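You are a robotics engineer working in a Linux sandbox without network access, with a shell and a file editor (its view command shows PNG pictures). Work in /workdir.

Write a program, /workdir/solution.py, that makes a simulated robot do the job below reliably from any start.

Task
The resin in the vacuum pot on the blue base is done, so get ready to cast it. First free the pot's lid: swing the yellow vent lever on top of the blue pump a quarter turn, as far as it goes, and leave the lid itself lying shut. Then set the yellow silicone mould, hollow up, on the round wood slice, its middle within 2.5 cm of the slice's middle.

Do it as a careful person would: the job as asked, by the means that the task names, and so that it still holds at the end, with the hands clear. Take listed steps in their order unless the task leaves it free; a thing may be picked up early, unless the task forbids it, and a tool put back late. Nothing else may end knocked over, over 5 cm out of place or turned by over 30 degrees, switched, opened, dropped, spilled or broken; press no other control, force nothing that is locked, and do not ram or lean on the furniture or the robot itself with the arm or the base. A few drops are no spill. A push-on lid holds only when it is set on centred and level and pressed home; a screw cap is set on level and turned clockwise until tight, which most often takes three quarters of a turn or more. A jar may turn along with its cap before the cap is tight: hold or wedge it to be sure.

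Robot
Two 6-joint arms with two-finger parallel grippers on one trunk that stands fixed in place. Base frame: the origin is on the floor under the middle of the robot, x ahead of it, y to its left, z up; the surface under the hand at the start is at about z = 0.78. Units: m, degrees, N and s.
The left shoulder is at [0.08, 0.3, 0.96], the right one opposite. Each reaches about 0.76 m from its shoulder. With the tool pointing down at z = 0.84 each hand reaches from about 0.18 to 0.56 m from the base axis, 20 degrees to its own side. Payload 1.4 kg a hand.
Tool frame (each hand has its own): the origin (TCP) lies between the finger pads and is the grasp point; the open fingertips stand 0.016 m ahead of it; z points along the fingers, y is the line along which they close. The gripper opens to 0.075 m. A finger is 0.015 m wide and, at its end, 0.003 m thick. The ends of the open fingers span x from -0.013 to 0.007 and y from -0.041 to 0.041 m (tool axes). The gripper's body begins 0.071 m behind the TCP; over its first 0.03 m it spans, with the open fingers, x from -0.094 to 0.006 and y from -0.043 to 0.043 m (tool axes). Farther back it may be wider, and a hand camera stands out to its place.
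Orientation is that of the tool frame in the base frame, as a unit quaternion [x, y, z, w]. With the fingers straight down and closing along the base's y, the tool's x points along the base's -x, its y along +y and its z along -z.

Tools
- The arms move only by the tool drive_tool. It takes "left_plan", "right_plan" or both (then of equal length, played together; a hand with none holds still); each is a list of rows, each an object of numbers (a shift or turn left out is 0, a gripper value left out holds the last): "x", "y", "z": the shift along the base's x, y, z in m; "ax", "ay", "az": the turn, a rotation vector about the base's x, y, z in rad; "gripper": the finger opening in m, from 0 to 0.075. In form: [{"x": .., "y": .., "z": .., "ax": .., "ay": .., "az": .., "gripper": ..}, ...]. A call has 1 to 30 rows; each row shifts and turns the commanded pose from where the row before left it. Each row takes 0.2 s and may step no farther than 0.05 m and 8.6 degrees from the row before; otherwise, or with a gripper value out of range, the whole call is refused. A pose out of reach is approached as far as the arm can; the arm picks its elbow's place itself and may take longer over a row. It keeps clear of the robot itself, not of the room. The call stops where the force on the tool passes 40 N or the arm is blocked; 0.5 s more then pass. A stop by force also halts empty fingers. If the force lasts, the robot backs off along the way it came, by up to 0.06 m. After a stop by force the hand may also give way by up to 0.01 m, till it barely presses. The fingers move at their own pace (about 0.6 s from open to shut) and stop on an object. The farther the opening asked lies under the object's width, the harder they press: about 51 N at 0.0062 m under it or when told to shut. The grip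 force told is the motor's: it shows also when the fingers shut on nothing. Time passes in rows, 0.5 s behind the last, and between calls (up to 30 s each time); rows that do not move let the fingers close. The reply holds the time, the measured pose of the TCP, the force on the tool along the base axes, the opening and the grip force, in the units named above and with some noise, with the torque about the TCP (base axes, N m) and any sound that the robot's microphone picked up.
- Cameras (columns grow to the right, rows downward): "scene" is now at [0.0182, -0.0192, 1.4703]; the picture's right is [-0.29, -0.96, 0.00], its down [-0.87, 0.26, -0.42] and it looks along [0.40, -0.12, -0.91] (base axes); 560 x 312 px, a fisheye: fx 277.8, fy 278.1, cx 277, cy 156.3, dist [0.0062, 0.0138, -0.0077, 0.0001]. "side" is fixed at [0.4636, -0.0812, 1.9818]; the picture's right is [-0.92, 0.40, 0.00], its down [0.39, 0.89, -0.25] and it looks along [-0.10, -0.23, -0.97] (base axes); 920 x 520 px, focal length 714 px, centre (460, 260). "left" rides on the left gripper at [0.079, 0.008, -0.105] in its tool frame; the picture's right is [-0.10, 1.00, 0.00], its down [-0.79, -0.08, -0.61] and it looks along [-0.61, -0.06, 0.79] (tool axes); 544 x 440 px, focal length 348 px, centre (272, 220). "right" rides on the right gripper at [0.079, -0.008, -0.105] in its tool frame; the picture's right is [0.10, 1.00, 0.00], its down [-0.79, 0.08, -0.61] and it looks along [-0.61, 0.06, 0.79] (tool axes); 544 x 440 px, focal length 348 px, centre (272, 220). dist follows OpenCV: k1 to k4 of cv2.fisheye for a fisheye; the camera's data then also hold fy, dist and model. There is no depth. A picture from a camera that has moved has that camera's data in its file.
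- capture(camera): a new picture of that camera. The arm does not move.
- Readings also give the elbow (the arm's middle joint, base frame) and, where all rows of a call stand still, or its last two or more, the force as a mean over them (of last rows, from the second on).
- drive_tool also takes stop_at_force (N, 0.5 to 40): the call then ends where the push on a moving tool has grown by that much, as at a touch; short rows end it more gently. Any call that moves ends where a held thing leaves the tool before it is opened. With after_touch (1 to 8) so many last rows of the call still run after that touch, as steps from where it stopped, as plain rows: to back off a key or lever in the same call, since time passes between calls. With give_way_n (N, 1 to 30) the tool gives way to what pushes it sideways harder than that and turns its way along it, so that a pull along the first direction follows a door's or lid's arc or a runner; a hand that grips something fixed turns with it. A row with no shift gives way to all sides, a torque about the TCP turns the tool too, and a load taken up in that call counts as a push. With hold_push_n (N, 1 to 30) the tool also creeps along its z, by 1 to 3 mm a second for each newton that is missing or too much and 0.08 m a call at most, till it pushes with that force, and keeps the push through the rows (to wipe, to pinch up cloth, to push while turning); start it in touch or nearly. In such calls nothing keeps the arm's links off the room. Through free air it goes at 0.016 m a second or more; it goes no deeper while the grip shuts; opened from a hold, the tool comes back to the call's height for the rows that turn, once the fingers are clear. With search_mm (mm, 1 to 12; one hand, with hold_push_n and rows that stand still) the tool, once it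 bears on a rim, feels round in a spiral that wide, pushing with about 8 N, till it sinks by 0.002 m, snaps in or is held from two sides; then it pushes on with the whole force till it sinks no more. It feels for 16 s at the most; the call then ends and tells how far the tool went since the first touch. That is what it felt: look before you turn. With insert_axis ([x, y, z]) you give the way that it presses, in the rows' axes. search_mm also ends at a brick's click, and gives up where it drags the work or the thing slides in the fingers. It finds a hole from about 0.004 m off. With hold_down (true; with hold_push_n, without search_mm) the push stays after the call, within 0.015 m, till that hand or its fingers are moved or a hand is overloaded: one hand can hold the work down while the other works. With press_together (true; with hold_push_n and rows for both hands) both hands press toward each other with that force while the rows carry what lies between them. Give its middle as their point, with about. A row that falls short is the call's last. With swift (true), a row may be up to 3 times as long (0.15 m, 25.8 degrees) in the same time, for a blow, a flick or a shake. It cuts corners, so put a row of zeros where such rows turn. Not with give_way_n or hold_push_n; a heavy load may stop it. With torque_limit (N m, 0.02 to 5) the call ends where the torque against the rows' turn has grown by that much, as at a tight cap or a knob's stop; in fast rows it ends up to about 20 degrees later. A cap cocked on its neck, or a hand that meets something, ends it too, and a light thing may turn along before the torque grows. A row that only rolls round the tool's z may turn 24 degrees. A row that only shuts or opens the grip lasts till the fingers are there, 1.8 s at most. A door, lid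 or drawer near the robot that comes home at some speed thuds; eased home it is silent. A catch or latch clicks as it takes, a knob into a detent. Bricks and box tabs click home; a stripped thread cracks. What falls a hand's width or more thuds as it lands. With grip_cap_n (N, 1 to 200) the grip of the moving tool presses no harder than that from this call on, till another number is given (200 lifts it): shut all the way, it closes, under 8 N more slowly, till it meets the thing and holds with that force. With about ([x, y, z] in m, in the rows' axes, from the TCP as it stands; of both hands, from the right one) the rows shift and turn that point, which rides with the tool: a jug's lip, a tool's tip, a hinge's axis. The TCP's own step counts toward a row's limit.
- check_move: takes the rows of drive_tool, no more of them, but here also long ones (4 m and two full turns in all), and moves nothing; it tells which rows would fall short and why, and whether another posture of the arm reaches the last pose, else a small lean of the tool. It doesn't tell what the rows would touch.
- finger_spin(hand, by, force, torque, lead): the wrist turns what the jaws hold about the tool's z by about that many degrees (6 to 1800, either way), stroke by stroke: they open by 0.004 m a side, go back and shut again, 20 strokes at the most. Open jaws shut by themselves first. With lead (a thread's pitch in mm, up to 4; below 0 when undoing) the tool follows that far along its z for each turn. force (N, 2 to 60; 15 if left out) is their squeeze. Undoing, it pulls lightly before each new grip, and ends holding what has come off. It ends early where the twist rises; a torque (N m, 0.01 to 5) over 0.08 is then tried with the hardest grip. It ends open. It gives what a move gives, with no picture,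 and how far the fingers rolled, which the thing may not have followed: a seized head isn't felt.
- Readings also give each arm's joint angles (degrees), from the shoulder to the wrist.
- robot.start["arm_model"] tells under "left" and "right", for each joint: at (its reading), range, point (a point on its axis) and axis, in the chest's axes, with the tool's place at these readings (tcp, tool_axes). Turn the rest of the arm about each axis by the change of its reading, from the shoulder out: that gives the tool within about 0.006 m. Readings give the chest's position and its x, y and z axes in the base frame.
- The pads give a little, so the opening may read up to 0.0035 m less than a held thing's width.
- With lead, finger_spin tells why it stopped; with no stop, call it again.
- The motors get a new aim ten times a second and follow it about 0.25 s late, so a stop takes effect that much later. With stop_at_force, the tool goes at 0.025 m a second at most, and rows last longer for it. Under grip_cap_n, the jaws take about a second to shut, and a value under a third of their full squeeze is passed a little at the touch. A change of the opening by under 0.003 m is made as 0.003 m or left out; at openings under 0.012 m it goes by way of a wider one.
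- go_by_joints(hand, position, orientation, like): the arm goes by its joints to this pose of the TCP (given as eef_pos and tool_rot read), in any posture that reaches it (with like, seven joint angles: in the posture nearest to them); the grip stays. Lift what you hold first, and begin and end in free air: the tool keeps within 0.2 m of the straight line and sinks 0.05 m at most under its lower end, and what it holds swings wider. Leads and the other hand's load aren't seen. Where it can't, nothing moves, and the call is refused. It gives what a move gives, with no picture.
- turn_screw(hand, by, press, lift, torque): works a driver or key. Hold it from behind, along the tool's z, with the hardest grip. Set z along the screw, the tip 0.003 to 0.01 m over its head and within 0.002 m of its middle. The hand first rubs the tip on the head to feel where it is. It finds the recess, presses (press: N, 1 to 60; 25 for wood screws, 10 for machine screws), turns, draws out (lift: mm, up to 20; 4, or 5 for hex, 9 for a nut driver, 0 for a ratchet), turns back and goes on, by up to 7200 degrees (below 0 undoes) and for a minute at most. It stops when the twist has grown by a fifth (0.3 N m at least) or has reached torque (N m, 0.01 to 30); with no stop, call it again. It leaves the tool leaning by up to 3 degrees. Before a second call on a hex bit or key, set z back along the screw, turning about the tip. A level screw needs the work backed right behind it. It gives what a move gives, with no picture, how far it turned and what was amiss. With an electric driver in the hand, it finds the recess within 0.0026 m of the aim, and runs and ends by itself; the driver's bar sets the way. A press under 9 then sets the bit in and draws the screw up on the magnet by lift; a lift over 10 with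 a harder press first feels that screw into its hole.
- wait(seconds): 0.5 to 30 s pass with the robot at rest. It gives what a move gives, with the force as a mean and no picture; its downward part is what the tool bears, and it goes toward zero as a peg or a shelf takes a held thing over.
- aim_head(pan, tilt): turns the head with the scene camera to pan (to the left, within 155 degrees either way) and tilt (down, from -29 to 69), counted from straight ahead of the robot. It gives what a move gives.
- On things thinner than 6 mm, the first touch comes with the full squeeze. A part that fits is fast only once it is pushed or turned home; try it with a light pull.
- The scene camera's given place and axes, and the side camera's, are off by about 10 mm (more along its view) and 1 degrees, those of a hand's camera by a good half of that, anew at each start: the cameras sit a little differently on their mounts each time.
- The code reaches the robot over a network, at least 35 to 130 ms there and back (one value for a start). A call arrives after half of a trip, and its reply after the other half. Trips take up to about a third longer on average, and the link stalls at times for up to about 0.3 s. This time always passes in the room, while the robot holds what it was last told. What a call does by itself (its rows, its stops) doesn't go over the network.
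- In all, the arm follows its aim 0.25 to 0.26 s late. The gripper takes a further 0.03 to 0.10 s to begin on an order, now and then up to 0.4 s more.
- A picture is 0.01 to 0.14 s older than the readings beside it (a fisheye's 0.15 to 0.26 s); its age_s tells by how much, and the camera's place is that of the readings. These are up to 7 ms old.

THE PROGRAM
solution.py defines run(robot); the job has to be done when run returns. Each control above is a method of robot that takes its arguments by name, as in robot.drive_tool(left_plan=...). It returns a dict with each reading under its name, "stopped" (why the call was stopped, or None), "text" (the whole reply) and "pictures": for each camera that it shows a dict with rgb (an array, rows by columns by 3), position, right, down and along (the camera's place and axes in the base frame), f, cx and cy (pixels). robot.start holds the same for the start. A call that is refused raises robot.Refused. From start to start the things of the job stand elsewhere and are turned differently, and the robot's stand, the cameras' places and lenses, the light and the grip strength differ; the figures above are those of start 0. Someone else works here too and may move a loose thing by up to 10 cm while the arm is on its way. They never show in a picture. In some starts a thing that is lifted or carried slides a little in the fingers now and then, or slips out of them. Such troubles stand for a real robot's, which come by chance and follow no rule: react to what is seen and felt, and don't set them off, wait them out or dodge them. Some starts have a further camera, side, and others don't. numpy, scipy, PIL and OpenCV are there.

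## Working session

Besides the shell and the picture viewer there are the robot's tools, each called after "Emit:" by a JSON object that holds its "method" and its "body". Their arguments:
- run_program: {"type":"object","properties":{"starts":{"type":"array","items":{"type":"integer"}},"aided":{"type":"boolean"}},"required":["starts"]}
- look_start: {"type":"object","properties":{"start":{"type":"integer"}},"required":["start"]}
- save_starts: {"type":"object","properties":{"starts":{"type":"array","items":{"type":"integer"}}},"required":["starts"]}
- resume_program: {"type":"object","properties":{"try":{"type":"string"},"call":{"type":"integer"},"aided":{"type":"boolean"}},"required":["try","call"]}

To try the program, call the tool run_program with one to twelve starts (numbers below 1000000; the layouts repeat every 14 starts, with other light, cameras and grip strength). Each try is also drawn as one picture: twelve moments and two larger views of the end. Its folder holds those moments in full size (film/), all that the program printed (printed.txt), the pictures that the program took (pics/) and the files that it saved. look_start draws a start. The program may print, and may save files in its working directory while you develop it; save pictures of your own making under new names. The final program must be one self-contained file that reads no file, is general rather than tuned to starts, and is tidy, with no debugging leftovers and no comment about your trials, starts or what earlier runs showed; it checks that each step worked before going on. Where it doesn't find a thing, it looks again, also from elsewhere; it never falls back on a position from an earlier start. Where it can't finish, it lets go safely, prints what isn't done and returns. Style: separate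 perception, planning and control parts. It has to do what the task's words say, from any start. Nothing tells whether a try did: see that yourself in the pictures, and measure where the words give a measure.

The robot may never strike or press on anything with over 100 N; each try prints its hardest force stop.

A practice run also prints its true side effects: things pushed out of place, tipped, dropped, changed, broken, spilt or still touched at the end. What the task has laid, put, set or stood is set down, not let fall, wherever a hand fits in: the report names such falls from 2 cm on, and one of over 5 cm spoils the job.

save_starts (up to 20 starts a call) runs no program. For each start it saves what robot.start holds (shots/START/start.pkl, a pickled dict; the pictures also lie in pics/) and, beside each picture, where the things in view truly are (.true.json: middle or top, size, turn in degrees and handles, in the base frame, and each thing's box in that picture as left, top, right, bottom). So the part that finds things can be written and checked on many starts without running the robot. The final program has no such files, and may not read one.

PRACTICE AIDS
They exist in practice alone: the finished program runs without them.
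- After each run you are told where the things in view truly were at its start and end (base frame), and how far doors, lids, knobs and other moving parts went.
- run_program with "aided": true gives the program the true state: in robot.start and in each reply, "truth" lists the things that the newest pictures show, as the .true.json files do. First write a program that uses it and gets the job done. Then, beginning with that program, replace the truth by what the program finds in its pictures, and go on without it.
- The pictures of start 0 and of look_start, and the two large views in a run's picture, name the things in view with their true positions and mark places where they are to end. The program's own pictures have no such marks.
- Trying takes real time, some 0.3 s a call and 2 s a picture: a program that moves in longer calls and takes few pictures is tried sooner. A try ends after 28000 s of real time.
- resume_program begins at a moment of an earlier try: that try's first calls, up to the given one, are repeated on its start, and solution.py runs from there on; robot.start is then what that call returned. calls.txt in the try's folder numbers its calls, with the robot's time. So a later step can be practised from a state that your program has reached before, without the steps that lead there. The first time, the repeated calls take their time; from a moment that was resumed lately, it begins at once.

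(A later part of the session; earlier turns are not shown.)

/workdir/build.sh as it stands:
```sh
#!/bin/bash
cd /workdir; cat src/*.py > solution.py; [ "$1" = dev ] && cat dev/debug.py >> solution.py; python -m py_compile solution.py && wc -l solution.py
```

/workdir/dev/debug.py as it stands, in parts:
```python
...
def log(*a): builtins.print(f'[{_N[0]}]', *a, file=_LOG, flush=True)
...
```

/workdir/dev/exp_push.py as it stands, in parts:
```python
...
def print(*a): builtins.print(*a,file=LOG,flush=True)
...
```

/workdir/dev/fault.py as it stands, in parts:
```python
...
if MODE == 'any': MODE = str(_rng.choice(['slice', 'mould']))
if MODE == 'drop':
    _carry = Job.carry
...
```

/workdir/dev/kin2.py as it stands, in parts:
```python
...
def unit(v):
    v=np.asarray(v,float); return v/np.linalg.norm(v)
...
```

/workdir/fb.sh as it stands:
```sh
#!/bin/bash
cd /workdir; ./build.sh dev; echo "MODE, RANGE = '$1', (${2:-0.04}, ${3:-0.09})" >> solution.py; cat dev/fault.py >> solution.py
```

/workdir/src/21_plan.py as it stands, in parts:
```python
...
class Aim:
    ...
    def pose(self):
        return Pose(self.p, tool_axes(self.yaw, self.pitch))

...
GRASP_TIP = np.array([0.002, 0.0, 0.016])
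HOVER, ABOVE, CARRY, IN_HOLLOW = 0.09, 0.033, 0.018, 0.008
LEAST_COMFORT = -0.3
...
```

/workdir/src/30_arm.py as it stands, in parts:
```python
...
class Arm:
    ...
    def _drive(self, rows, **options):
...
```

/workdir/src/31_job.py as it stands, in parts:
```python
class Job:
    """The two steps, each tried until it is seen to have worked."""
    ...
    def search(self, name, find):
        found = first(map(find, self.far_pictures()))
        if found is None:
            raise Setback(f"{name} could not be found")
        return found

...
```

Emit:
{"method": "run_program", "body": {"starts": [49,52,53,57,59,68], "aided": true}}

```text
start 49: the program ran to its end; ended at 123 s after 95 calls; force stops 0; side effects: none; picture: runs/024_start49/film.png
truly, at the start (base frame, m): vent valve middle [0.569, -0.562, 0.959], turned to 0.0 degrees (shut 0.0, open 90.0); yellow silicone mould middle [0.255, -0.141, 0.788], turned -124.0 degrees; large wood slice face top [0.42, -0.194, 0.794], turned -50.0 degrees; rusty nail middle [0.157, -0.695, 0.785], turned -118.0 degrees; kitchen scale tare button middle [0.245, -0.553, 0.799], slid to -0.0 (shut 0.0, open 0.002); rusty nail middle [0.202, -0.742, 0.785], turned -90.0 degrees; dry piece of bark middle [0.172, -0.792, 0.786], turned -135.0 degrees; kitchen scale middle [0.345, -0.571, 0.789], turned -133.0 degrees; compass middle [0.08, -0.764, 0.79], turned -118.0 degrees; wooden stirring stick middle [0.344, -0.879, 0.784], turned -49.0 degrees; foam brush middle [0.06, -0.915, 0.79], turned -166.0 degrees; wooden stirring stick middle [0.331, -0.892, 0.784], turned -44.0 degrees; wooden stirring stick middle [0.317, -0.906, 0.784], turned -39.0 degrees; resin-coated bark middle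 [-0.033, -0.861, 0.787], turned -135.0 degrees; dry piece of bark middle [0.258, -0.965, 0.787], turned -121.0 degrees; wooden stirring stick middle [-0.086, -0.928, 0.784], turned -147.0 degrees
truly, at the end (base frame, m): vent valve middle [0.569, -0.538, 0.959], turned to 90.0 degrees (shut 0.0, open 90.0); yellow silicone mould middle [0.422, -0.197, 0.802], turned -163.0 degrees; large wood slice face top [0.418, -0.194, 0.794], turned -51.0 degrees; kitchen scale tare button middle [0.245, -0.553, 0.799], slid to -0.0 (shut 0.0, open 0.002); rusty nail middle [0.157, -0.695, 0.785], turned -118.0 degrees; big rusty nail middle [0.088, -0.698, 0.786], turned -142.0 degrees; kitchen scale middle [0.345, -0.571, 0.789], turned -133.0 degrees; rusty nail middle [0.202, -0.742, 0.785], turned -90.0 degrees; rusty nail middle [0.066, -0.723, 0.785], turned -11.0 degrees; big rusty nail middle [0.039, -0.717, 0.786], turned 79.0 degrees; rusty nail middle [0.07, -0.754, 0.785], turned -162.0 degrees; compass needle middle [0.078, -0.763, 0.792], turned to 0.0 degrees (shut 0.0, open 360.0); compass middle [0.08, -0.764, 0.79], turned -118.0 degrees; dry piece of bark middle [0.172, -0.792, 0.786], turned -135.0 degrees; work lamp arm middle [0.297, -0.882, 1.198], turned to 0.0 degrees (shut 0.0, open -75.0); foam brush middle [0.06, -0.915, 0.79], turned -166.0 degrees
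truly, parts that move: vent valve turns from 0 (shut) to 90 (open) degrees: 0 at the start, 0 to 90 on the way, 90 at the end; kitchen scale tare button slides from 0 (shut) to 2 (open) mm: -0 at the start, -0 to -0 on the way, -0 at the end; degasser lid turns from 0 (shut) to 100 (open) degrees: -0 at the start, -0 to -0 on the way, -0 at the end; work lamp arm turns from 0 (shut) to -75 (open) degrees: 0 at the start, 0 to 0 on the way, 0 at the end; work lamp switch turns from -14 (shut) to 14 (open) degrees: 14 at the start, 14 to 14 on the way, 14 at the end; vacuum gauge needle turns from 0 (shut) to 275 (open) degrees: -0 at the start, -0 to -0 on the way, -0 at the end; vacuum pump switch turns from -14 (shut) to 14 (open) degrees: -14 at the start, -14 to -14 on the way, -14 at the end; compass needle turns from 0 (shut) to 360 (open) degrees: 0 at the start, 0 to 0 on the way, 0 at the end
Done: the pot is vented and the mould lies on the slice.

start 52: the program ran to its end; ended at 126 s after 94 calls; force stops 0; side effects: none; picture: runs/024_start52/film.png
truly, at the start (base frame, m): vent valve middle [0.75, 0.055, 0.959], turned to 0.0 degrees (shut 0.0, open 90.0); yellow silicone mould middle [0.231, 0.275, 0.788], turned -137.0 degrees; large wood slice face top [0.394, 0.23, 0.794], turned -148.0 degrees; rough wood slice middle [0.394, 0.23, 0.787], turned -98.0 degrees; big rusty nail middle [0.506, -0.382, 0.786], turned -97.0 degrees; rusty nail middle [0.553, -0.33, 0.785], turned -73.0 degrees; big rusty nail middle [0.484, -0.429, 0.786], turned 124.0 degrees; rusty nail middle [0.508, -0.415, 0.785], turned 34.0 degrees; rusty nail middle [0.618, -0.333, 0.785], turned -45.0 degrees; kitchen scale tare button middle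 [0.441, -0.073, 0.799], slid to -0.0 (shut 0.0, open 0.002); dry piece of bark middle [0.631, -0.388, 0.786], turned -90.0 degrees; resin-wet nail middle [0.52, -0.579, 0.792], turned -90.0 degrees; resin-wet nail middle [0.515, -0.581, 0.792], turned 91.0 degrees; kitchen scale middle [0.525, -0.015, 0.789], turned -88.0 degrees; resin-wet nail middle [0.525, -0.584, 0.792], turned 91.0 degrees; resin-coated bark middle [0.536, -0.582, 0.787], turned -90.0 degrees
truly, at the end (base frame, m): vent valve middle [0.733, 0.072, 0.959], turned to 90.0 degrees (shut 0.0, open 90.0); yellow silicone mould middle [0.401, 0.232, 0.802], turned 164.0 degrees; large wood slice face top [0.399, 0.231, 0.794], turned -146.0 degrees; rough wood slice middle [0.399, 0.231, 0.787], turned -96.0 degrees; big rusty nail middle [0.506, -0.382, 0.786], turned -97.0 degrees; big rusty nail middle [0.484, -0.429, 0.786], turned 124.0 degrees; rusty nail middle [0.508, -0.415, 0.785], turned 34.0 degrees; rusty nail middle [0.553, -0.33, 0.785], turned -73.0 degrees; kitchen scale tare button middle [0.441, -0.073, 0.799], slid to -0.0 (shut 0.0, open 0.002); rusty nail middle [0.532, -0.434, 0.785], turned -117.0 degrees; compass needle middle [0.544, -0.435, 0.792], turned to 0.0 degrees (shut 0.0, open 360.0); compass middle [0.546, -0.434, 0.79], turned -73.0 degrees; rusty nail middle [0.618, -0.333, 0.785], turned -45.0 degrees; dry piece of bark middle [0.631, -0.388, 0.786], turned -90.0 degrees; resin-wet nail middle [0.52, -0.579, 0.792], turned -90.0 degrees; resin-wet nail middle [0.515, -0.581, 0.792], turned 91.0 degrees
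truly, parts that move: vent valve turns from 0 (shut) to 90 (open) degrees: 0 at the start, 0 to 90 on the way, 90 at the end; kitchen scale tare button slides from 0 (shut) to 2 (open) mm: -0 at the start, -0 to -0 on the way, -0 at the end; vacuum pump switch turns from -14 (shut) to 14 (open) degrees: -14 at the start, -14 to -14 on the way, -14 at the end; degasser lid turns from 0 (shut) to 100 (open) degrees: -0 at the start, -0 to -0 on the way, -0 at the end; work lamp arm turns from 0 (shut) to -75 (open) degrees: 0 at the start, 0 to 0 on the way, 0 at the end; vacuum gauge needle turns from 0 (shut) to 275 (open) degrees: -0 at the start, -0 to -0 on the way, -0 at the end; work lamp switch turns from -14 (shut) to 14 (open) degrees: 14 at the start, 14 to 14 on the way, 14 at the end; compass needle turns from 0 (shut) to 360 (open) degrees: 0 at the start, 0 to 0 on the way, 0 at the end
Done: the pot is vented and the mould lies on the slice.

start 53: the program ran to its end; ended at 134 s after 94 calls; force stops 0; side effects: none; picture: runs/024_start53/film.png
truly, at the start (base frame, m): vent valve middle [0.534, -0.598, 0.959], turned to 0.0 degrees (shut 0.0, open 90.0); yellow silicone mould middle [0.235, -0.183, 0.788], turned 152.0 degrees; large wood slice face top [0.359, -0.261, 0.794], turned -130.0 degrees; kitchen scale tare button middle [0.196, -0.575, 0.799], slid to -0.0 (shut 0.0, open 0.002); kitchen scale middle [0.296, -0.593, 0.789], turned -133.0 degrees; rusty nail middle [0.166, -0.778, 0.785], turned -90.0 degrees; big rusty nail middle [0.052, -0.733, 0.786], turned -142.0 degrees; dry piece of bark middle [0.137, -0.827, 0.786], turned -135.0 degrees; rusty nail middle [0.031, -0.759, 0.785], turned -11.0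 degrees; compass middle [0.044, -0.799, 0.79], turned -118.0 degrees; big rusty nail middle [0.003, -0.752, 0.786], turned 79.0 degrees; foam brush middle [0.025, -0.95, 0.79], turned -166.0 degrees; resin-coated bark middle [-0.068, -0.896, 0.787], turned -135.0 degrees; rough wood slice middle [0.359, -0.261, 0.787], turned -80.0 degrees; small piece of bark middle [0.166, -1.05, 0.787], turned -155.0 degrees; work lamp arm middle [0.262, -0.917, 1.198], turned to 0.0 degrees (shut 0.0, open -75.0)
truly, at the end (base frame, m): vent valve middle [0.534, -0.573, 0.959], turned to 90.0 degrees (shut 0.0, open 90.0); yellow silicone mould middle [0.362, -0.259, 0.802], turned -168.0 degrees; large wood slice face top [0.359, -0.261, 0.794], turned -130.0 degrees; kitchen scale tare button middle [0.196, -0.575, 0.799], slid to -0.0 (shut 0.0, open 0.002); kitchen scale middle [0.296, -0.593, 0.789], turned -133.0 degrees; rusty nail middle [0.122, -0.73, 0.785], turned -118.0 degrees; big rusty nail middle [0.052, -0.733, 0.786], turned -142.0 degrees; rusty nail middle [0.166, -0.778, 0.785], turned -90.0 degrees; rusty nail middle [0.031, -0.759, 0.785], turned -11.0 degrees; big rusty nail middle [0.003, -0.752, 0.786], turned 79.0 degrees; rusty nail middle [0.034, -0.789, 0.785], turned -162.0 degrees; compass needle middle [0.042, -0.798, 0.792], turned to 0.0 degrees (shut 0.0, open 360.0); compass middle [0.044, -0.799, 0.79], turned -118.0 degrees; dry piece of bark middle [0.137, -0.827, 0.786], turned -135.0 degrees; work lamp arm middle [0.262, -0.917, 1.198], turned to 0.0 degrees (shut 0.0, open -75.0); rough wood slice middle [0.359, -0.261, 0.787], turned -80.0 degrees
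truly, parts that move: vent valve turns from 0 (shut) to 90 (open) degrees: 0 at the start, 0 to 90 on the way, 90 at the end; kitchen scale tare button slides from 0 (shut) to 2 (open) mm: -0 at the start, -0 to -0 on the way, -0 at the end; work lamp arm turns from 0 (shut) to -75 (open) degrees: 0 at the start, 0 to 0 on the way, 0 at the end; degasser lid turns from 0 (shut) to 100 (open) degrees: -0 at the start, -0 to -0 on the way, -0 at the end; work lamp switch turns from -14 (shut) to 14 (open) degrees: 14 at the start, 14 to 14 on the way, 14 at the end; compass needle turns from 0 (shut) to 360 (open) degrees: 0 at the start, 0 to 0 on the way, 0 at the end
Setback: the mould lies where the hand must stand differently.
Done: the pot is vented and the mould lies on the slice.

start 57: the program ran to its end; ended at 126 s after 101 calls; force stops 0; side effects: none; picture: runs/024_start57/film.png
truly, at the start (base frame, m): vent valve middle [0.545, 0.7, 0.959], turned to 0.0 degrees (shut 0.0, open 90.0); yellow silicone mould middle [0.381, 0.172, 0.788], turned -136.0 degrees; large wood slice face top [0.294, 0.327, 0.794], turned 138.0 degrees; plastic cup middle [0.368, 0.75, 0.871], turned 0.0 degrees; degasser lid middle [0.368, 0.754, 0.954], turned to -0.0 degrees (shut 0.0, open 100.0); sponge middle [-0.06, 0.63, 0.816]; rough wood slice middle [0.294, 0.327, 0.787], turned -172.0 degrees
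truly, at the end (base frame, m): vent valve middle [0.528, 0.683, 0.959], turned to 90.0 degrees (shut 0.0, open 90.0); yellow silicone mould middle [0.291, 0.33, 0.802], turned -133.0 degrees; large wood slice face top [0.294, 0.327, 0.794], turned 138.0 degrees; degasser lid middle [0.368, 0.754, 0.954], turned to -0.0 degrees (shut 0.0, open 100.0); sponge middle [-0.06, 0.63, 0.816]; plastic cup middle [0.368, 0.75, 0.871], turned 0.0 degrees; rough wood slice middle [0.294, 0.327, 0.787], turned -172.0 degrees
truly, parts that move: vent valve turns from 0 (shut) to 90 (open) degrees: 0 at the start, 0 to 90 on the way, 90 at the end; degasser lid turns from 0 (shut) to 100 (open) degrees: -0 at the start, -0 to -0 on the way, -0 at the end; work lamp switch turns from -14 (shut) to 14 (open) degrees: 14 at the start, 14 to 14 on the way, 14 at the end
Done: the pot is vented and the mould lies on the slice.

start 59: the program ran to its end; ended at 115 s after 88 calls; force stops 0; side effects: none; picture: runs/024_start59/film.png
truly, at the start (base frame, m): vent valve middle [0.75, 0.005, 0.959], turned to 0.0 degrees (shut 0.0, open 90.0); yellow silicone mould middle [0.23, 0.075, 0.788], turned 70.0 degrees; large wood slice face top [0.247, 0.209, 0.794], turned -96.0 degrees; kitchen scale tare button middle [0.441, -0.152, 0.799], slid to -0.0 (shut 0.0, open 0.002); big rusty nail middle [0.506, -0.432, 0.786], turned -97.0 degrees; rusty nail middle [0.553, -0.38, 0.785], turned -73.0 degrees; rough wood slice middle [0.247, 0.209, 0.787], turned -46.0 degrees; rusty nail middle [0.508, -0.465, 0.785], turned 34.0 degrees; big rusty nail middle [0.484, -0.479, 0.786], turned 124.0 degrees; rusty nail middle [0.532, -0.484, 0.785],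 turned -117.0 degrees; compass needle middle [0.544, -0.485, 0.792], turned to 0.0 degrees (shut 0.0, open 360.0); rusty nail middle [0.618, -0.383, 0.785], turned -45.0 degrees; compass middle [0.546, -0.484, 0.79], turned -73.0 degrees; kitchen scale middle [0.525, -0.094, 0.789], turned -88.0 degrees; dry piece of bark middle [0.631, -0.438, 0.786], turned -90.0 degrees; resin-wet nail middle [0.515, -0.631, 0.792], turned 91.0 degrees
truly, at the end (base frame, m): vent valve middle [0.733, 0.022, 0.959], turned to 90.0 degrees (shut 0.0, open 90.0); yellow silicone mould middle [0.25, 0.211, 0.802], turned 139.0 degrees; large wood slice face top [0.247, 0.209, 0.794], turned -96.0 degrees; rough wood slice middle [0.247, 0.209, 0.787], turned -46.0 degrees; kitchen scale tare button middle [0.441, -0.152, 0.799], slid to -0.0 (shut 0.0, open 0.002); big rusty nail middle [0.506, -0.432, 0.786], turned -97.0 degrees; rusty nail middle [0.553, -0.38, 0.785], turned -73.0 degrees; big rusty nail middle [0.484, -0.479, 0.786], turned 124.0 degrees; rusty nail middle [0.508, -0.465, 0.785], turned 34.0 degrees; rusty nail middle [0.532, -0.484, 0.785], turned -117.0 degrees; compass needle middle [0.544, -0.485, 0.792], turned to 0.0 degrees (shut 0.0, open 360.0); compass middle [0.546, -0.484, 0.79], turned -73.0 degrees; kitchen scale middle [0.525, -0.094, 0.789], turned -88.0 degrees; rusty nail middle [0.618, -0.383, 0.785], turned -45.0 degrees; dry piece of bark middle [0.631, -0.438, 0.786], turned -90.0 degrees; resin-coated bark middle [0.536, -0.632, 0.787], turned -90.0 degrees
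truly, parts that move: vent valve turns from 0 (shut) to 90 (open) degrees: 0 at the start, 0 to 90 on the way, 90 at the end; kitchen scale tare button slides from 0 (shut) to 2 (open) mm: -0 at the start, -0 to -0 on the way, -0 at the end; compass needle turns from 0 (shut) to 360 (open) degrees: 0 at the start, 0 to 0 on the way, 0 at the end; vacuum pump switch turns from -14 (shut) to 14 (open) degrees: -14 at the start, -14 to -14 on the way, -14 at the end; degasser lid turns from 0 (shut) to 100 (open) degrees: -0 at the start, -0 to -0 on the way, -0 at the end; work lamp arm turns from 0 (shut) to -75 (open) degrees: 0 at the start, 0 to 0 on the way, 0 at the end; vacuum gauge needle turns from 0 (shut) to 275 (open) degrees: -0 at the start, -0 to -0 on the way, -0 at the end; work lamp switch turns from -14 (shut) to 14 (open) degrees: 14 at the start, 14 to 14 on the way, 14 at the end
Done: the pot is vented and the mould lies on the slice.

start 68: the program ran to its end; ended at 129 s after 114 calls; force stops 0; side effects: none; picture: runs/024_start68/film.png
truly, at the start (base frame, m): vent valve middle [0.75, 0.055, 0.959], turned to 0.0 degrees (shut 0.0, open 90.0); yellow silicone mould middle [0.302, 0.163, 0.788], turned 162.0 degrees; large wood slice face top [0.415, 0.19, 0.794], turned -140.0 degrees; rough wood slice middle [0.415, 0.19, 0.787], turned -90.0 degrees; big rusty nail middle [0.506, -0.382, 0.786], turned -97.0 degrees; big rusty nail middle [0.484, -0.429, 0.786], turned 124.0 degrees; rusty nail middle [0.553, -0.33, 0.785], turned -73.0 degrees; kitchen scale tare button middle [0.496, -0.168, 0.799], slid to -0.0 (shut 0.0, open 0.002); rusty nail middle [0.508, -0.415, 0.785], turned 34.0 degrees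; rusty nail middle [0.532, -0.434, 0.785], turned -117.0 degrees; rusty nail middle [0.618, -0.333, 0.785], turned -45.0 degrees; dry piece of bark middle [0.631, -0.388, 0.786], turned -90.0 degrees; kitchen scale middle [0.58, -0.11, 0.789], turned -88.0 degrees; resin-coated bark middle [0.536, -0.582, 0.787], turned -90.0 degrees; foam brush middle [0.639, -0.554, 0.79], turned -121.0 degrees; vacuum pump switch middle [0.685, 0.072, 0.838], turned to -14.0 degrees (shut -14.0, open 14.0)
truly, at the end (base frame, m): vent valve middle [0.733, 0.072, 0.959], turned to 90.0 degrees (shut 0.0, open 90.0); yellow silicone mould middle [0.413, 0.19, 0.802], turned 142.0 degrees; large wood slice face top [0.415, 0.19, 0.794], turned -140.0 degrees; big rusty nail middle [0.506, -0.382, 0.786], turned -97.0 degrees; big rusty nail middle [0.484, -0.429, 0.786], turned 124.0 degrees; rusty nail middle [0.553, -0.33, 0.785], turned -73.0 degrees; kitchen scale tare button middle [0.496, -0.168, 0.799], slid to -0.0 (shut 0.0, open 0.002); rusty nail middle [0.508, -0.415, 0.785], turned 34.0 degrees; rusty nail middle [0.532, -0.434, 0.785], turned -117.0 degrees; rusty nail middle [0.618, -0.333, 0.785], turned -45.0 degrees; rough wood slice middle [0.415, 0.19, 0.787], turned -90.0 degrees; dry piece of bark middle [0.631, -0.388, 0.786], turned -90.0 degrees; kitchen scale middle [0.58, -0.11, 0.789], turned -88.0 degrees; resin-coated bark middle [0.536, -0.582, 0.787], turned -90.0 degrees; foam brush middle [0.639, -0.554, 0.79], turned -121.0 degrees; wooden stirring stick middle [0.546, -0.667, 0.784], turned -102.0 degrees
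truly, parts that move: vent valve turns from 0 (shut) to 90 (open) degrees: 0 at the start, 0 to 90 on the way, 90 at the end; kitchen scale tare button slides from 0 (shut) to 2 (open) mm: -0 at the start, -0 to -0 on the way, -0 at the end; vacuum pump switch turns from -14 (shut) to 14 (open) degrees: -14 at the start, -14 to -14 on the way, -14 at the end; degasser lid turns from 0 (shut) to 100 (open) degrees: -0 at the start, -0 to -0 on the way, -0 at the end; vacuum gauge needle turns from 0 (shut) to 275 (open) degrees: -0 at the start, -0 to -0 on the way, -0 at the end
Done: the pot is vented and the mould lies on the slice.
```

```bash
cd /workdir; python dev/rs.py runs/024_* | cut -c1-300; grep -v '    J ' runs/024_start52/log.txt | cut -c1-200 | sed -n '/plan_pick/,$p'
```

```text
024_start49 F16 dz-1..-0 dxy5 P p0 p0 p0 p0 p88 m s PICK 322 110 comfort 0.79 m m m m G0.0546 m s m s G0.0745 m s <[95] END t=122.9 lever 90.0 mould [0.422, -0.197, 0.802] -163.0 tilt 0>
024_start52 F15 dz-0..1 dxy4 P p0 p1 p1 p0 p88 m s PICK 308 115 comfort 0.59 m m m m G0.0541 m s- m s m s G0.075 m s <[94] END t=125.5 lever 90.0 mould [0.401, 0.232, 0.802] 164.0 tilt 0>
024_start53 F10 dz-2..-1 dxy4 P p0 p1 p1 p0 p90 m s PICK 61 90 comfort 0.62 m G0.075 <[63] PRINT Setback: the mould lies where the hand must stand differently.> PICK 61 115 comfort 0.49 m m m G0.0545 m s m s- G0.075 m s <[94] END t=133.6 lever 90.0 mould [0.362, -0.259, 0.802] -168.0 tilt 0>
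024_start57 F15 dz-12..4 dxy5 P p1 p0 p0 p0 p89 m s PICK 312 85 comfort 1.00 m m m m G0.0546 m s m s G0.0744 m s <[101] END t=126.3 lever 90.0 mould [0.291, 0.33, 0.802] -133.0 tilt 0>
024_start59 F16 dz2..3 dxy4 P p0 p0 p0 p0 p88 m s PICK 338 110 comfort 0.58 m m m G0.0542 m s G0.075 m s <[88] END t=115.1 lever 90.0 mould [0.25, 0.211, 0.802] 139.0 tilt 0>
024_start68 F15 dz-5..2 dxy7 P p0 p0 p0 p0 p89 m s PICK 69 85 comfort 1.00 m m m m m G0.0544 m s m s G0.0745 m s <[114] END t=128.6 lever 90.0 mould [0.413, 0.19, 0.802] 142.0 tilt 0>
[55] plan_pick left ; Aim [236.  271.5 793.7] 308 115 comfort 0.59
[58] look left tip [232.4 274.6 870.8] q0.85 t=77.2 lever 90.0 mould [0.231, 0.275, 0.788] -137.0 tilt 0
[58] find_mould [231.5 267.5 777. ] yaw 132.3 up [-0.4  1.7]
[58]   tip in mould [ 4.  -4.2 94.8]
[58] shows_hollow True
[60]   settled miss [-0.3  0.2  0.5] bias [-2.4  0.  -1.6] F [-0.4  0.   1. ] lever 90.0
[62] look left tip [232.4 268.7 808.5] q0.90 t=81.4 lever 90.0 mould [0.231, 0.275, 0.788] -137.0 tilt 0
[62] find_mould [226.8 267.8 776.4] yaw 133.2 up [-0.4  1.4]
[62]   tip in mould [-2.1 -4.3 32.9]
[63]   settled miss [-1.4 -0.   0.6] bias [-2.4  0.  -1.6] F [1.5 1.3 2.6] lever 90.0
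[65] look left tip [229.1 267.5 808. ] q0.90 t=83.5 lever 90.0 mould [0.231, 0.275, 0.788] -137.0 tilt 0
[65] find_mould [226.5 267.3 776.7] yaw 133.1 up [-0.2  1.4]
[65]   tip in mould [-0.6 -1.6 32.1]
[68]   settled miss [-0.3 -1.1 -1.8] bias [-2.4  0.  -9.2] F [-2.2  0.4  8.8] lever 90.0
[70] look left tip [227.9 267.9 777.6] q0.90 t=88.9 lever 90.0 mould [0.231, 0.275, 0.788] -137.0 tilt 0
[70] find_mould [224.3 268.2 775.1] yaw 133.4 up [-0.3  1.5]
[70]   tip in mould [-0.9 -2.4  3.5]
[72]   grip (0.0,) 0.0541 F [ 1.4 -0.6  6.5]
[74]   settled miss [1.7 0.1 0.4] bias [-2.4  0.   2.8] F [ 0.8 -0.7 -1.9] lever 90.0
[76]   settled miss [ 2.3  1.5 -0.4] bias [2.5 0.  0.6] F [-4.4  2.6  0.4] lever 90.0
[78] look left tip [392.  229.8 808.4] q0.90 t=103.7 lever 90.0 mould [0.399, 0.237, 0.813] 165.0 tilt 5
[78] find_mould [390.7 233.6 805.4] yaw 77.0 up [0.7 0.4]
[78]   tip in mould [-1.6 -2.2  3.7]
[78] find_slice None
[79]   settled miss [-1.5 -1.3  2.5] bias [2.5 0.  0.6] F [ 3.9 -2.  -2.3] lever 90.0
[81] look left tip [336.4 224.1 805.2] q0.90 t=106.9 lever 90.0 mould [0.345, 0.234, 0.81] 165.0 tilt 5
[81] find_mould [335.5 227.7 801. ] yaw 76.5 up [0.5 1.5]
[81]   tip in mould [-1.6 -1.8  5. ]
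[81] find_slice [387.8 225.8 782.6] yaw -1.3 up [-1.1  0.8]
[83]   settled miss [-2.4  0.3  0.6] bias [2.5 3.3 0.6] F [ 0.  -0.5  0.2] lever 90.0
[85] look left tip [391.1 222.1 815.8] q0.90 t=110.9 lever 90.0 mould [0.398, 0.229, 0.82] 165.0 tilt 5
[85] find_mould [389.8 225.7 812.3] yaw 76.9 up [0.4 1. ]
[85]   tip in mould [-1.5 -2.1  4.3]
[85] find_slice [389.2 225.8 777.5] yaw 0.0 up [-0.1 -0. ]
[88]   settled miss [-3.6 -1.5 -2.9] bias [-3.5  3.3 -5.4] F [ 0.7 -1.8  4.5] lever 90.0
[90]   grip (0.075,) 0.075 F [ 0.5 -1.4  2.8]
[93] look left tip [388.9 225.2 850.1] q0.90 t=119.9 lever 90.0 mould [0.401, 0.232, 0.802] 164.0 tilt 0
[93] find_mould [397.4 226.2 797. ] yaw 74.2 up [0.9 1.1]
[93]   tip in mould [-2.7  8.4 53.8]
[93] shows_hollow True
[93] find_slice [397.  224.8 778.9] yaw 1.1 up [-0.  0.]
[94] PRINT Done: the pot is vented and the mould lies on the slice.
[94] END t=125.5 lever 90.0 mould [0.401, 0.232, 0.802] 164.0 tilt 0
```

```bash
cd /workdir; cat > dev/t_clear.py <<'EOF'
import sys,re,glob
for run in sys.argv[1:]:
    L=open(f'{run}/log.txt').read().split('\n'); held=False; out=[]; pitch=None
    for l in L:
        if 'plan_pick' in l: pitch=l.split()[-3]
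        if 'grip (0.0,)' in l: held=float(l.split(')')[1].split()[0])>0.04
        elif 'grip (' in l: held=False
        if held and 'look ' in l:
            m=re.search(r'mould \[(.*?)\] (\S+) tilt (\S+)',l); z=float(m[1].split(',')[2]); out.append(f'{(z-0.802)*1000:.0f}/{m[3]}')
    print(run.split('/')[-1],pitch,*out)
EOF
python dev/t_clear.py runs/02[1-4]_*
```

```text
021_start0 85 20/1 20/1 21/1
021_start1 85 18/2 23/2
021_start10 85 12/3 13/4 20/0 18/1
021_start11 85 20/1 21/1 18/0 16/1 23/1
021_start12 85 21/0 17/1 15/1 19/1
021_start13 85 20/2 20/2 21/2 20/2
021_start3 110 19/1 21/1 18/0 17/1 19/1
021_start7 85 18/0 15/1 21/0 17/0 17/0 19/1
022_start1 85 18/2 23/2 17/1
022_start2 85 21/1 19/1 18/1 21/1
022_start4 75 16/2 22/1 18/1
022_start5 85 19/4 22/3 20/2
022_start6 85 16/2 13/2 19/1 16/3
023_start0 85 19/2 24/1
023_start10 105 12/5 12/6 15/5
023_start11 115 20/0 28/0
023_start13 75 21/2 22/2
023_start3 100 21/1 20/1 20/1
023_start7 105 19/1 28/2 28/2
023_start8 70 12/1 17/2 17/2
023_start9 85 21/1
024_start49 110 19/1 23/1
024_start52 115 11/5 8/5 18/5
024_start53 115 16/1 17/1
024_start57 85 17/1 23/1
024_start59 110 20/1
024_start68 85 22/1 16/2
```

```bash
cd /workdir; sed -i 's/^HOVER, ABOVE, CARRY, IN_HOLLOW = 0.09, 0.033, 0.018, 0.008/HOVER, ABOVE, CARRY, IN_HOLLOW = 0.09, 0.033, 0.025, 0.008/' src/21_plan.py; python - <<'EOF'
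s=open('dev/fault.py').read()
s=s.replace("if MODE == 'drop':","""if MODE == 'reach':
    _hover = Job.hover
    def _h(s, arm, *a):
        if not _F['done']:
            _F['done'] = True; log('FAULT reach')
            arm._drive([{'z': 0.03}] * 8 + [dict(zip('xyz', (0.04 * unit((arm.pose.p - arm.model.base) * [1, 1, 0])).tolist()))] * 12)
        return _hover(s, arm, *a)
    Job.hover = _h
elif MODE == 'drop':""")
open('dev/fault.py','w').write(s)
EOF
./fb.sh reach
```

```text
1393 solution.py
```

Emit:
{"method": "run_program", "body": {"starts": [1,9], "aided": true}}

```text
start 1: the program ran to its end; ended at 81 s after 51 calls; force stops 0; side effects: none; picture: runs/025_start1/film.png
truly, at the start (base frame, m): vent valve middle [0.545, 0.7, 0.959], turned to 0.0 degrees (shut 0.0, open 90.0); yellow silicone mould middle [0.381, 0.172, 0.788], turned -136.0 degrees; large wood slice face top [0.294, 0.327, 0.794], turned 138.0 degrees; plastic cup middle [0.368, 0.75, 0.871], turned 0.0 degrees; degasser lid middle [0.368, 0.754, 0.954], turned to -0.0 degrees (shut 0.0, open 100.0); sponge middle [-0.06, 0.63, 0.816]; rough wood slice middle [0.294, 0.327, 0.787], turned -172.0 degrees
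truly, at the end (base frame, m): vent valve middle [0.545, 0.7, 0.959], turned to 0.0 degrees (shut 0.0, open 90.0); yellow silicone mould middle [0.287, 0.332, 0.802], turned -137.0 degrees; large wood slice face top [0.294, 0.327, 0.794], turned 139.0 degrees; degasser lid middle [0.368, 0.754, 0.954], turned to -0.0 degrees (shut 0.0, open 100.0); sponge middle [-0.06, 0.63, 0.816]; plastic cup middle [0.368, 0.75, 0.871], turned 0.0 degrees; rough wood slice middle [0.294, 0.327, 0.787], turned -171.0 degrees; vacuum pump switch middle [0.528, 0.635, 0.838], turned to -14.0 degrees (shut -14.0, open 14.0)
truly, parts that move: vent valve turns from 0 (shut) to 90 (open) degrees: 0 at the start, 0 to 0 on the way, 0 at the end; degasser lid turns from 0 (shut) to 100 (open) degrees: -0 at the start, -0 to -0 on the way, -0 at the end; vacuum pump switch turns from -14 (shut) to 14 (open) degrees: -14 at the start, -14 to -14 on the way, -14 at the end
Setback: the left arm was stopped: the pose is out of its reach.
Done: the pot is vented and the mould lies on the slice.

start 9: the program ran to its end; ended at 73 s after 42 calls; force stops 0; side effects: none; picture: runs/025_start9/film.png
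truly, at the start (base frame, m): vent valve middle [0.534, -0.527, 0.959], turned to 0.0 degrees (shut 0.0, open 90.0); yellow silicone mould middle [0.288, 0.034, 0.788], turned 133.0 degrees; large wood slice face top [0.4, -0.156, 0.794], turned -8.0 degrees; rusty nail middle [0.122, -0.659, 0.785], turned -118.0 degrees; rusty nail middle [0.166, -0.707, 0.785], turned -90.0 degrees; kitchen scale tare button middle [0.198, -0.506, 0.799], slid to -0.0 (shut 0.0, open 0.002); dry piece of bark middle [0.137, -0.756, 0.786], turned -135.0 degrees; big rusty nail middle [0.052, -0.663, 0.786], turned -142.0 degrees; kitchen scale middle [0.298, -0.525, 0.789], turned -133.0 degrees; rusty nail middle [0.031, -0.688, 0.785], turned -11.0 degrees; compass middle [0.044, -0.729, 0.79], turned -118.0 degrees; big rusty nail middle [0.003, -0.681, 0.786], turned 79.0 degrees; wooden stirring stick middle [0.309, -0.844, 0.784], turned -49.0 degrees; foam brush middle [0.025, -0.879, 0.79], turned -166.0 degrees; dry piece of bark middle [0.223, -0.93, 0.787], turned -121.0 degrees; resin-wet nail middle [-0.077, -0.812, 0.792], turned -135.0 degrees
truly, at the end (base frame, m): vent valve middle [0.534, -0.527, 0.959], turned to 0.0 degrees (shut 0.0, open 90.0); yellow silicone mould middle [0.397, -0.159, 0.802], turned 133.0 degrees; large wood slice face top [0.4, -0.156, 0.794], turned -8.0 degrees; kitchen scale tare button middle [0.198, -0.506, 0.799], slid to -0.0 (shut 0.0, open 0.002); rusty nail middle [0.122, -0.659, 0.785], turned -118.0 degrees; kitchen scale middle [0.298, -0.525, 0.789], turned -133.0 degrees; rusty nail middle [0.166, -0.707, 0.785], turned -90.0 degrees; big rusty nail middle [0.052, -0.663, 0.786], turned -142.0 degrees; rusty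 nail middle [0.031, -0.688, 0.785], turned -11.0 degrees; dry piece of bark middle [0.137, -0.756, 0.786], turned -135.0 degrees; compass needle middle [0.042, -0.728, 0.792], turned to 0.0 degrees (shut 0.0, open 360.0); compass middle [0.044, -0.729, 0.79], turned -118.0 degrees; big rusty nail middle [0.003, -0.681, 0.786], turned 79.0 degrees; rusty nail middle [0.034, -0.719, 0.785], turned -162.0 degrees; work lamp arm middle [0.262, -0.847, 1.198], turned to 0.0 degrees (shut 0.0, open -75.0); wooden stirring stick middle [0.309, -0.844, 0.784], turned -49.0 degrees
truly, parts that move: vent valve turns from 0 (shut) to 90 (open) degrees: 0 at the start, 0 to 0 on the way, 0 at the end; kitchen scale tare button slides from 0 (shut) to 2 (open) mm: -0 at the start, -0 to -0 on the way, -0 at the end; vacuum pump switch turns from -14 (shut) to 14 (open) degrees: -14 at the start, -14 to -14 on the way, -14 at the end; degasser lid turns from 0 (shut) to 100 (open) degrees: -0 at the start, -0 to -0 on the way, -0 at the end; work lamp arm turns from 0 (shut) to -75 (open) degrees: 0 at the start, 0 to 0 on the way, 0 at the end; compass needle turns from 0 (shut) to 360 (open) degrees: 0 at the start, 0 to 0 on the way, 0 at the end
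Setback: the right arm was stopped: the pose is out of its reach.
Done: the pot is vented and the mould lies on the slice.
```

```bash
cd /workdir; cut -c1-220 runs/025_start1/log.txt | sed -n 4,22p; sed -n 8,24p runs/025_start1/calls.txt | cut -c1-160; python dev/t_clear.py runs/025*; awk 'length>120 {print FILENAME": "FNR": "length}' src/*.py; python -m pyflakes --version; python -m pycodestyle --version
```

```text
[6] plan_pick left ; Aim [391.7 181.5 796.1] 313 85 comfort 1.00
[8]   moved 9 miss [ 1.5 -1.2 -1.3] F [-1.5  0.7  0.2] t=15.8 lever 0.0 mould [0.381, 0.172, 0.788] -136.0 tilt 0
[8]     J left q [ 21.6  24.1  95.9  55.3  87.9 -25.1] e [-0.1 -0.7  0.7 -0.2  0.   0.2] slack 125 miss [ 1.3 -1.  -1.2] bias [0. 0. 0.] lev 0.0
[8] FAULT reach
[9] TEXT ['left hand out of reach, approached as far as the arm can: row 5 (row 5: joint 4 at its end (1 is at the shoulder); short by 0.01 m and 0.0 degrees)']
[11]   grip (0.075,) 0.0751 F [-3.5  1.6 -3.3]
[12] TEXT ['left hand out of reach, approached as far as the arm can: row 1 (row 1: joint 4 at its end (1 is at the shoulder); short by 0.007 m and 0.0 degrees)']
[13]     J left q [-68.4 -11.7 109.5  57.9  90.2  -0.2] e [ 0.2 -0.3  0.6  0.4  0.2 -0.2] slack 168 miss [1.2 4.1 2.9] bias [0. 0. 0.] lev 0.0
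[14] PRINT Setback: the left arm was stopped: the pose is out of its reach.
[17] find_mould [395.9 184.  770.7] yaw 133.8 up [0.2 0.1]
[17] find_slice [289.5 334.6 787.1] yaw -2.4 up [-0.2 -0.2]
[17] plan_pick left ; Aim [391.6 181.2 796.1] 314 85 comfort 1.00
[18]     J left q [ 21.6  24.   95.8  55.5  88.1 -24. ] e [-0.1 -0.8  0.6  0.   0.2  0.4] slack 125 miss [ 1.6 -1.5 -1.5] bias [0. 0. 0.] lev 0.0
[20] look left tip [391.  181.7 872.1] q0.91 t=36.0 lever 0.0 mould [0.381, 0.172, 0.788] -136.0 tilt 0
[20] find_mould [378.9 178.8 778.2] yaw 132.2 up [-0.1  0. ]
[20]   tip in mould [ -4.1 -11.   93.7]
[20] shows_hollow True
[21]     J left q [ 22.8  27.  105.3  42.5  88.  -24.5] e [-0.2 -0.6 -0.2  0.1  0.1  0.2] slack 157 miss [-2.3 -0.1 -3.8] bias [0. 0. 0.] lev 0.0
[22]     J left q [ 23.   27.  106.4  41.6  88.  -24.5] e [-0.1 -0.6 -0.   0.2  0.1  0.1] slack 160 miss [ 0.3 -0.   0.2] bias [-2.1  0.  -3.9] lev 0.0
8 15.8 s drive_tool
9 17.4 s drive_tool
10 18.2 s drive_tool
11 19.3 s drive_tool
12 20.1 s drive_tool
13 25.5 s drive_tool
14 26.4 s go_by_joints
15 27.5 s aim_head
16 28.6 s wait
17 28.7 s capture
18 34.9 s drive_tool
19 36.0 s wait
20 36.1 s capture
21 38.4 s drive_tool
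22 39.2 s drive_tool
23 40.3 s wait
24 40.4 s capture
025_start1 85 24/1 29/1
025_start9 85 27/1
src/01_shapes.py: 21: 121
src/10_vision.py: 164: 127
src/13_things.py: 64: 129
src/13_things.py: 68: 121
src/20_arm.py: 34: 121
python3.13: No module named pyflakes
python3.13: No module named pycodestyle
```

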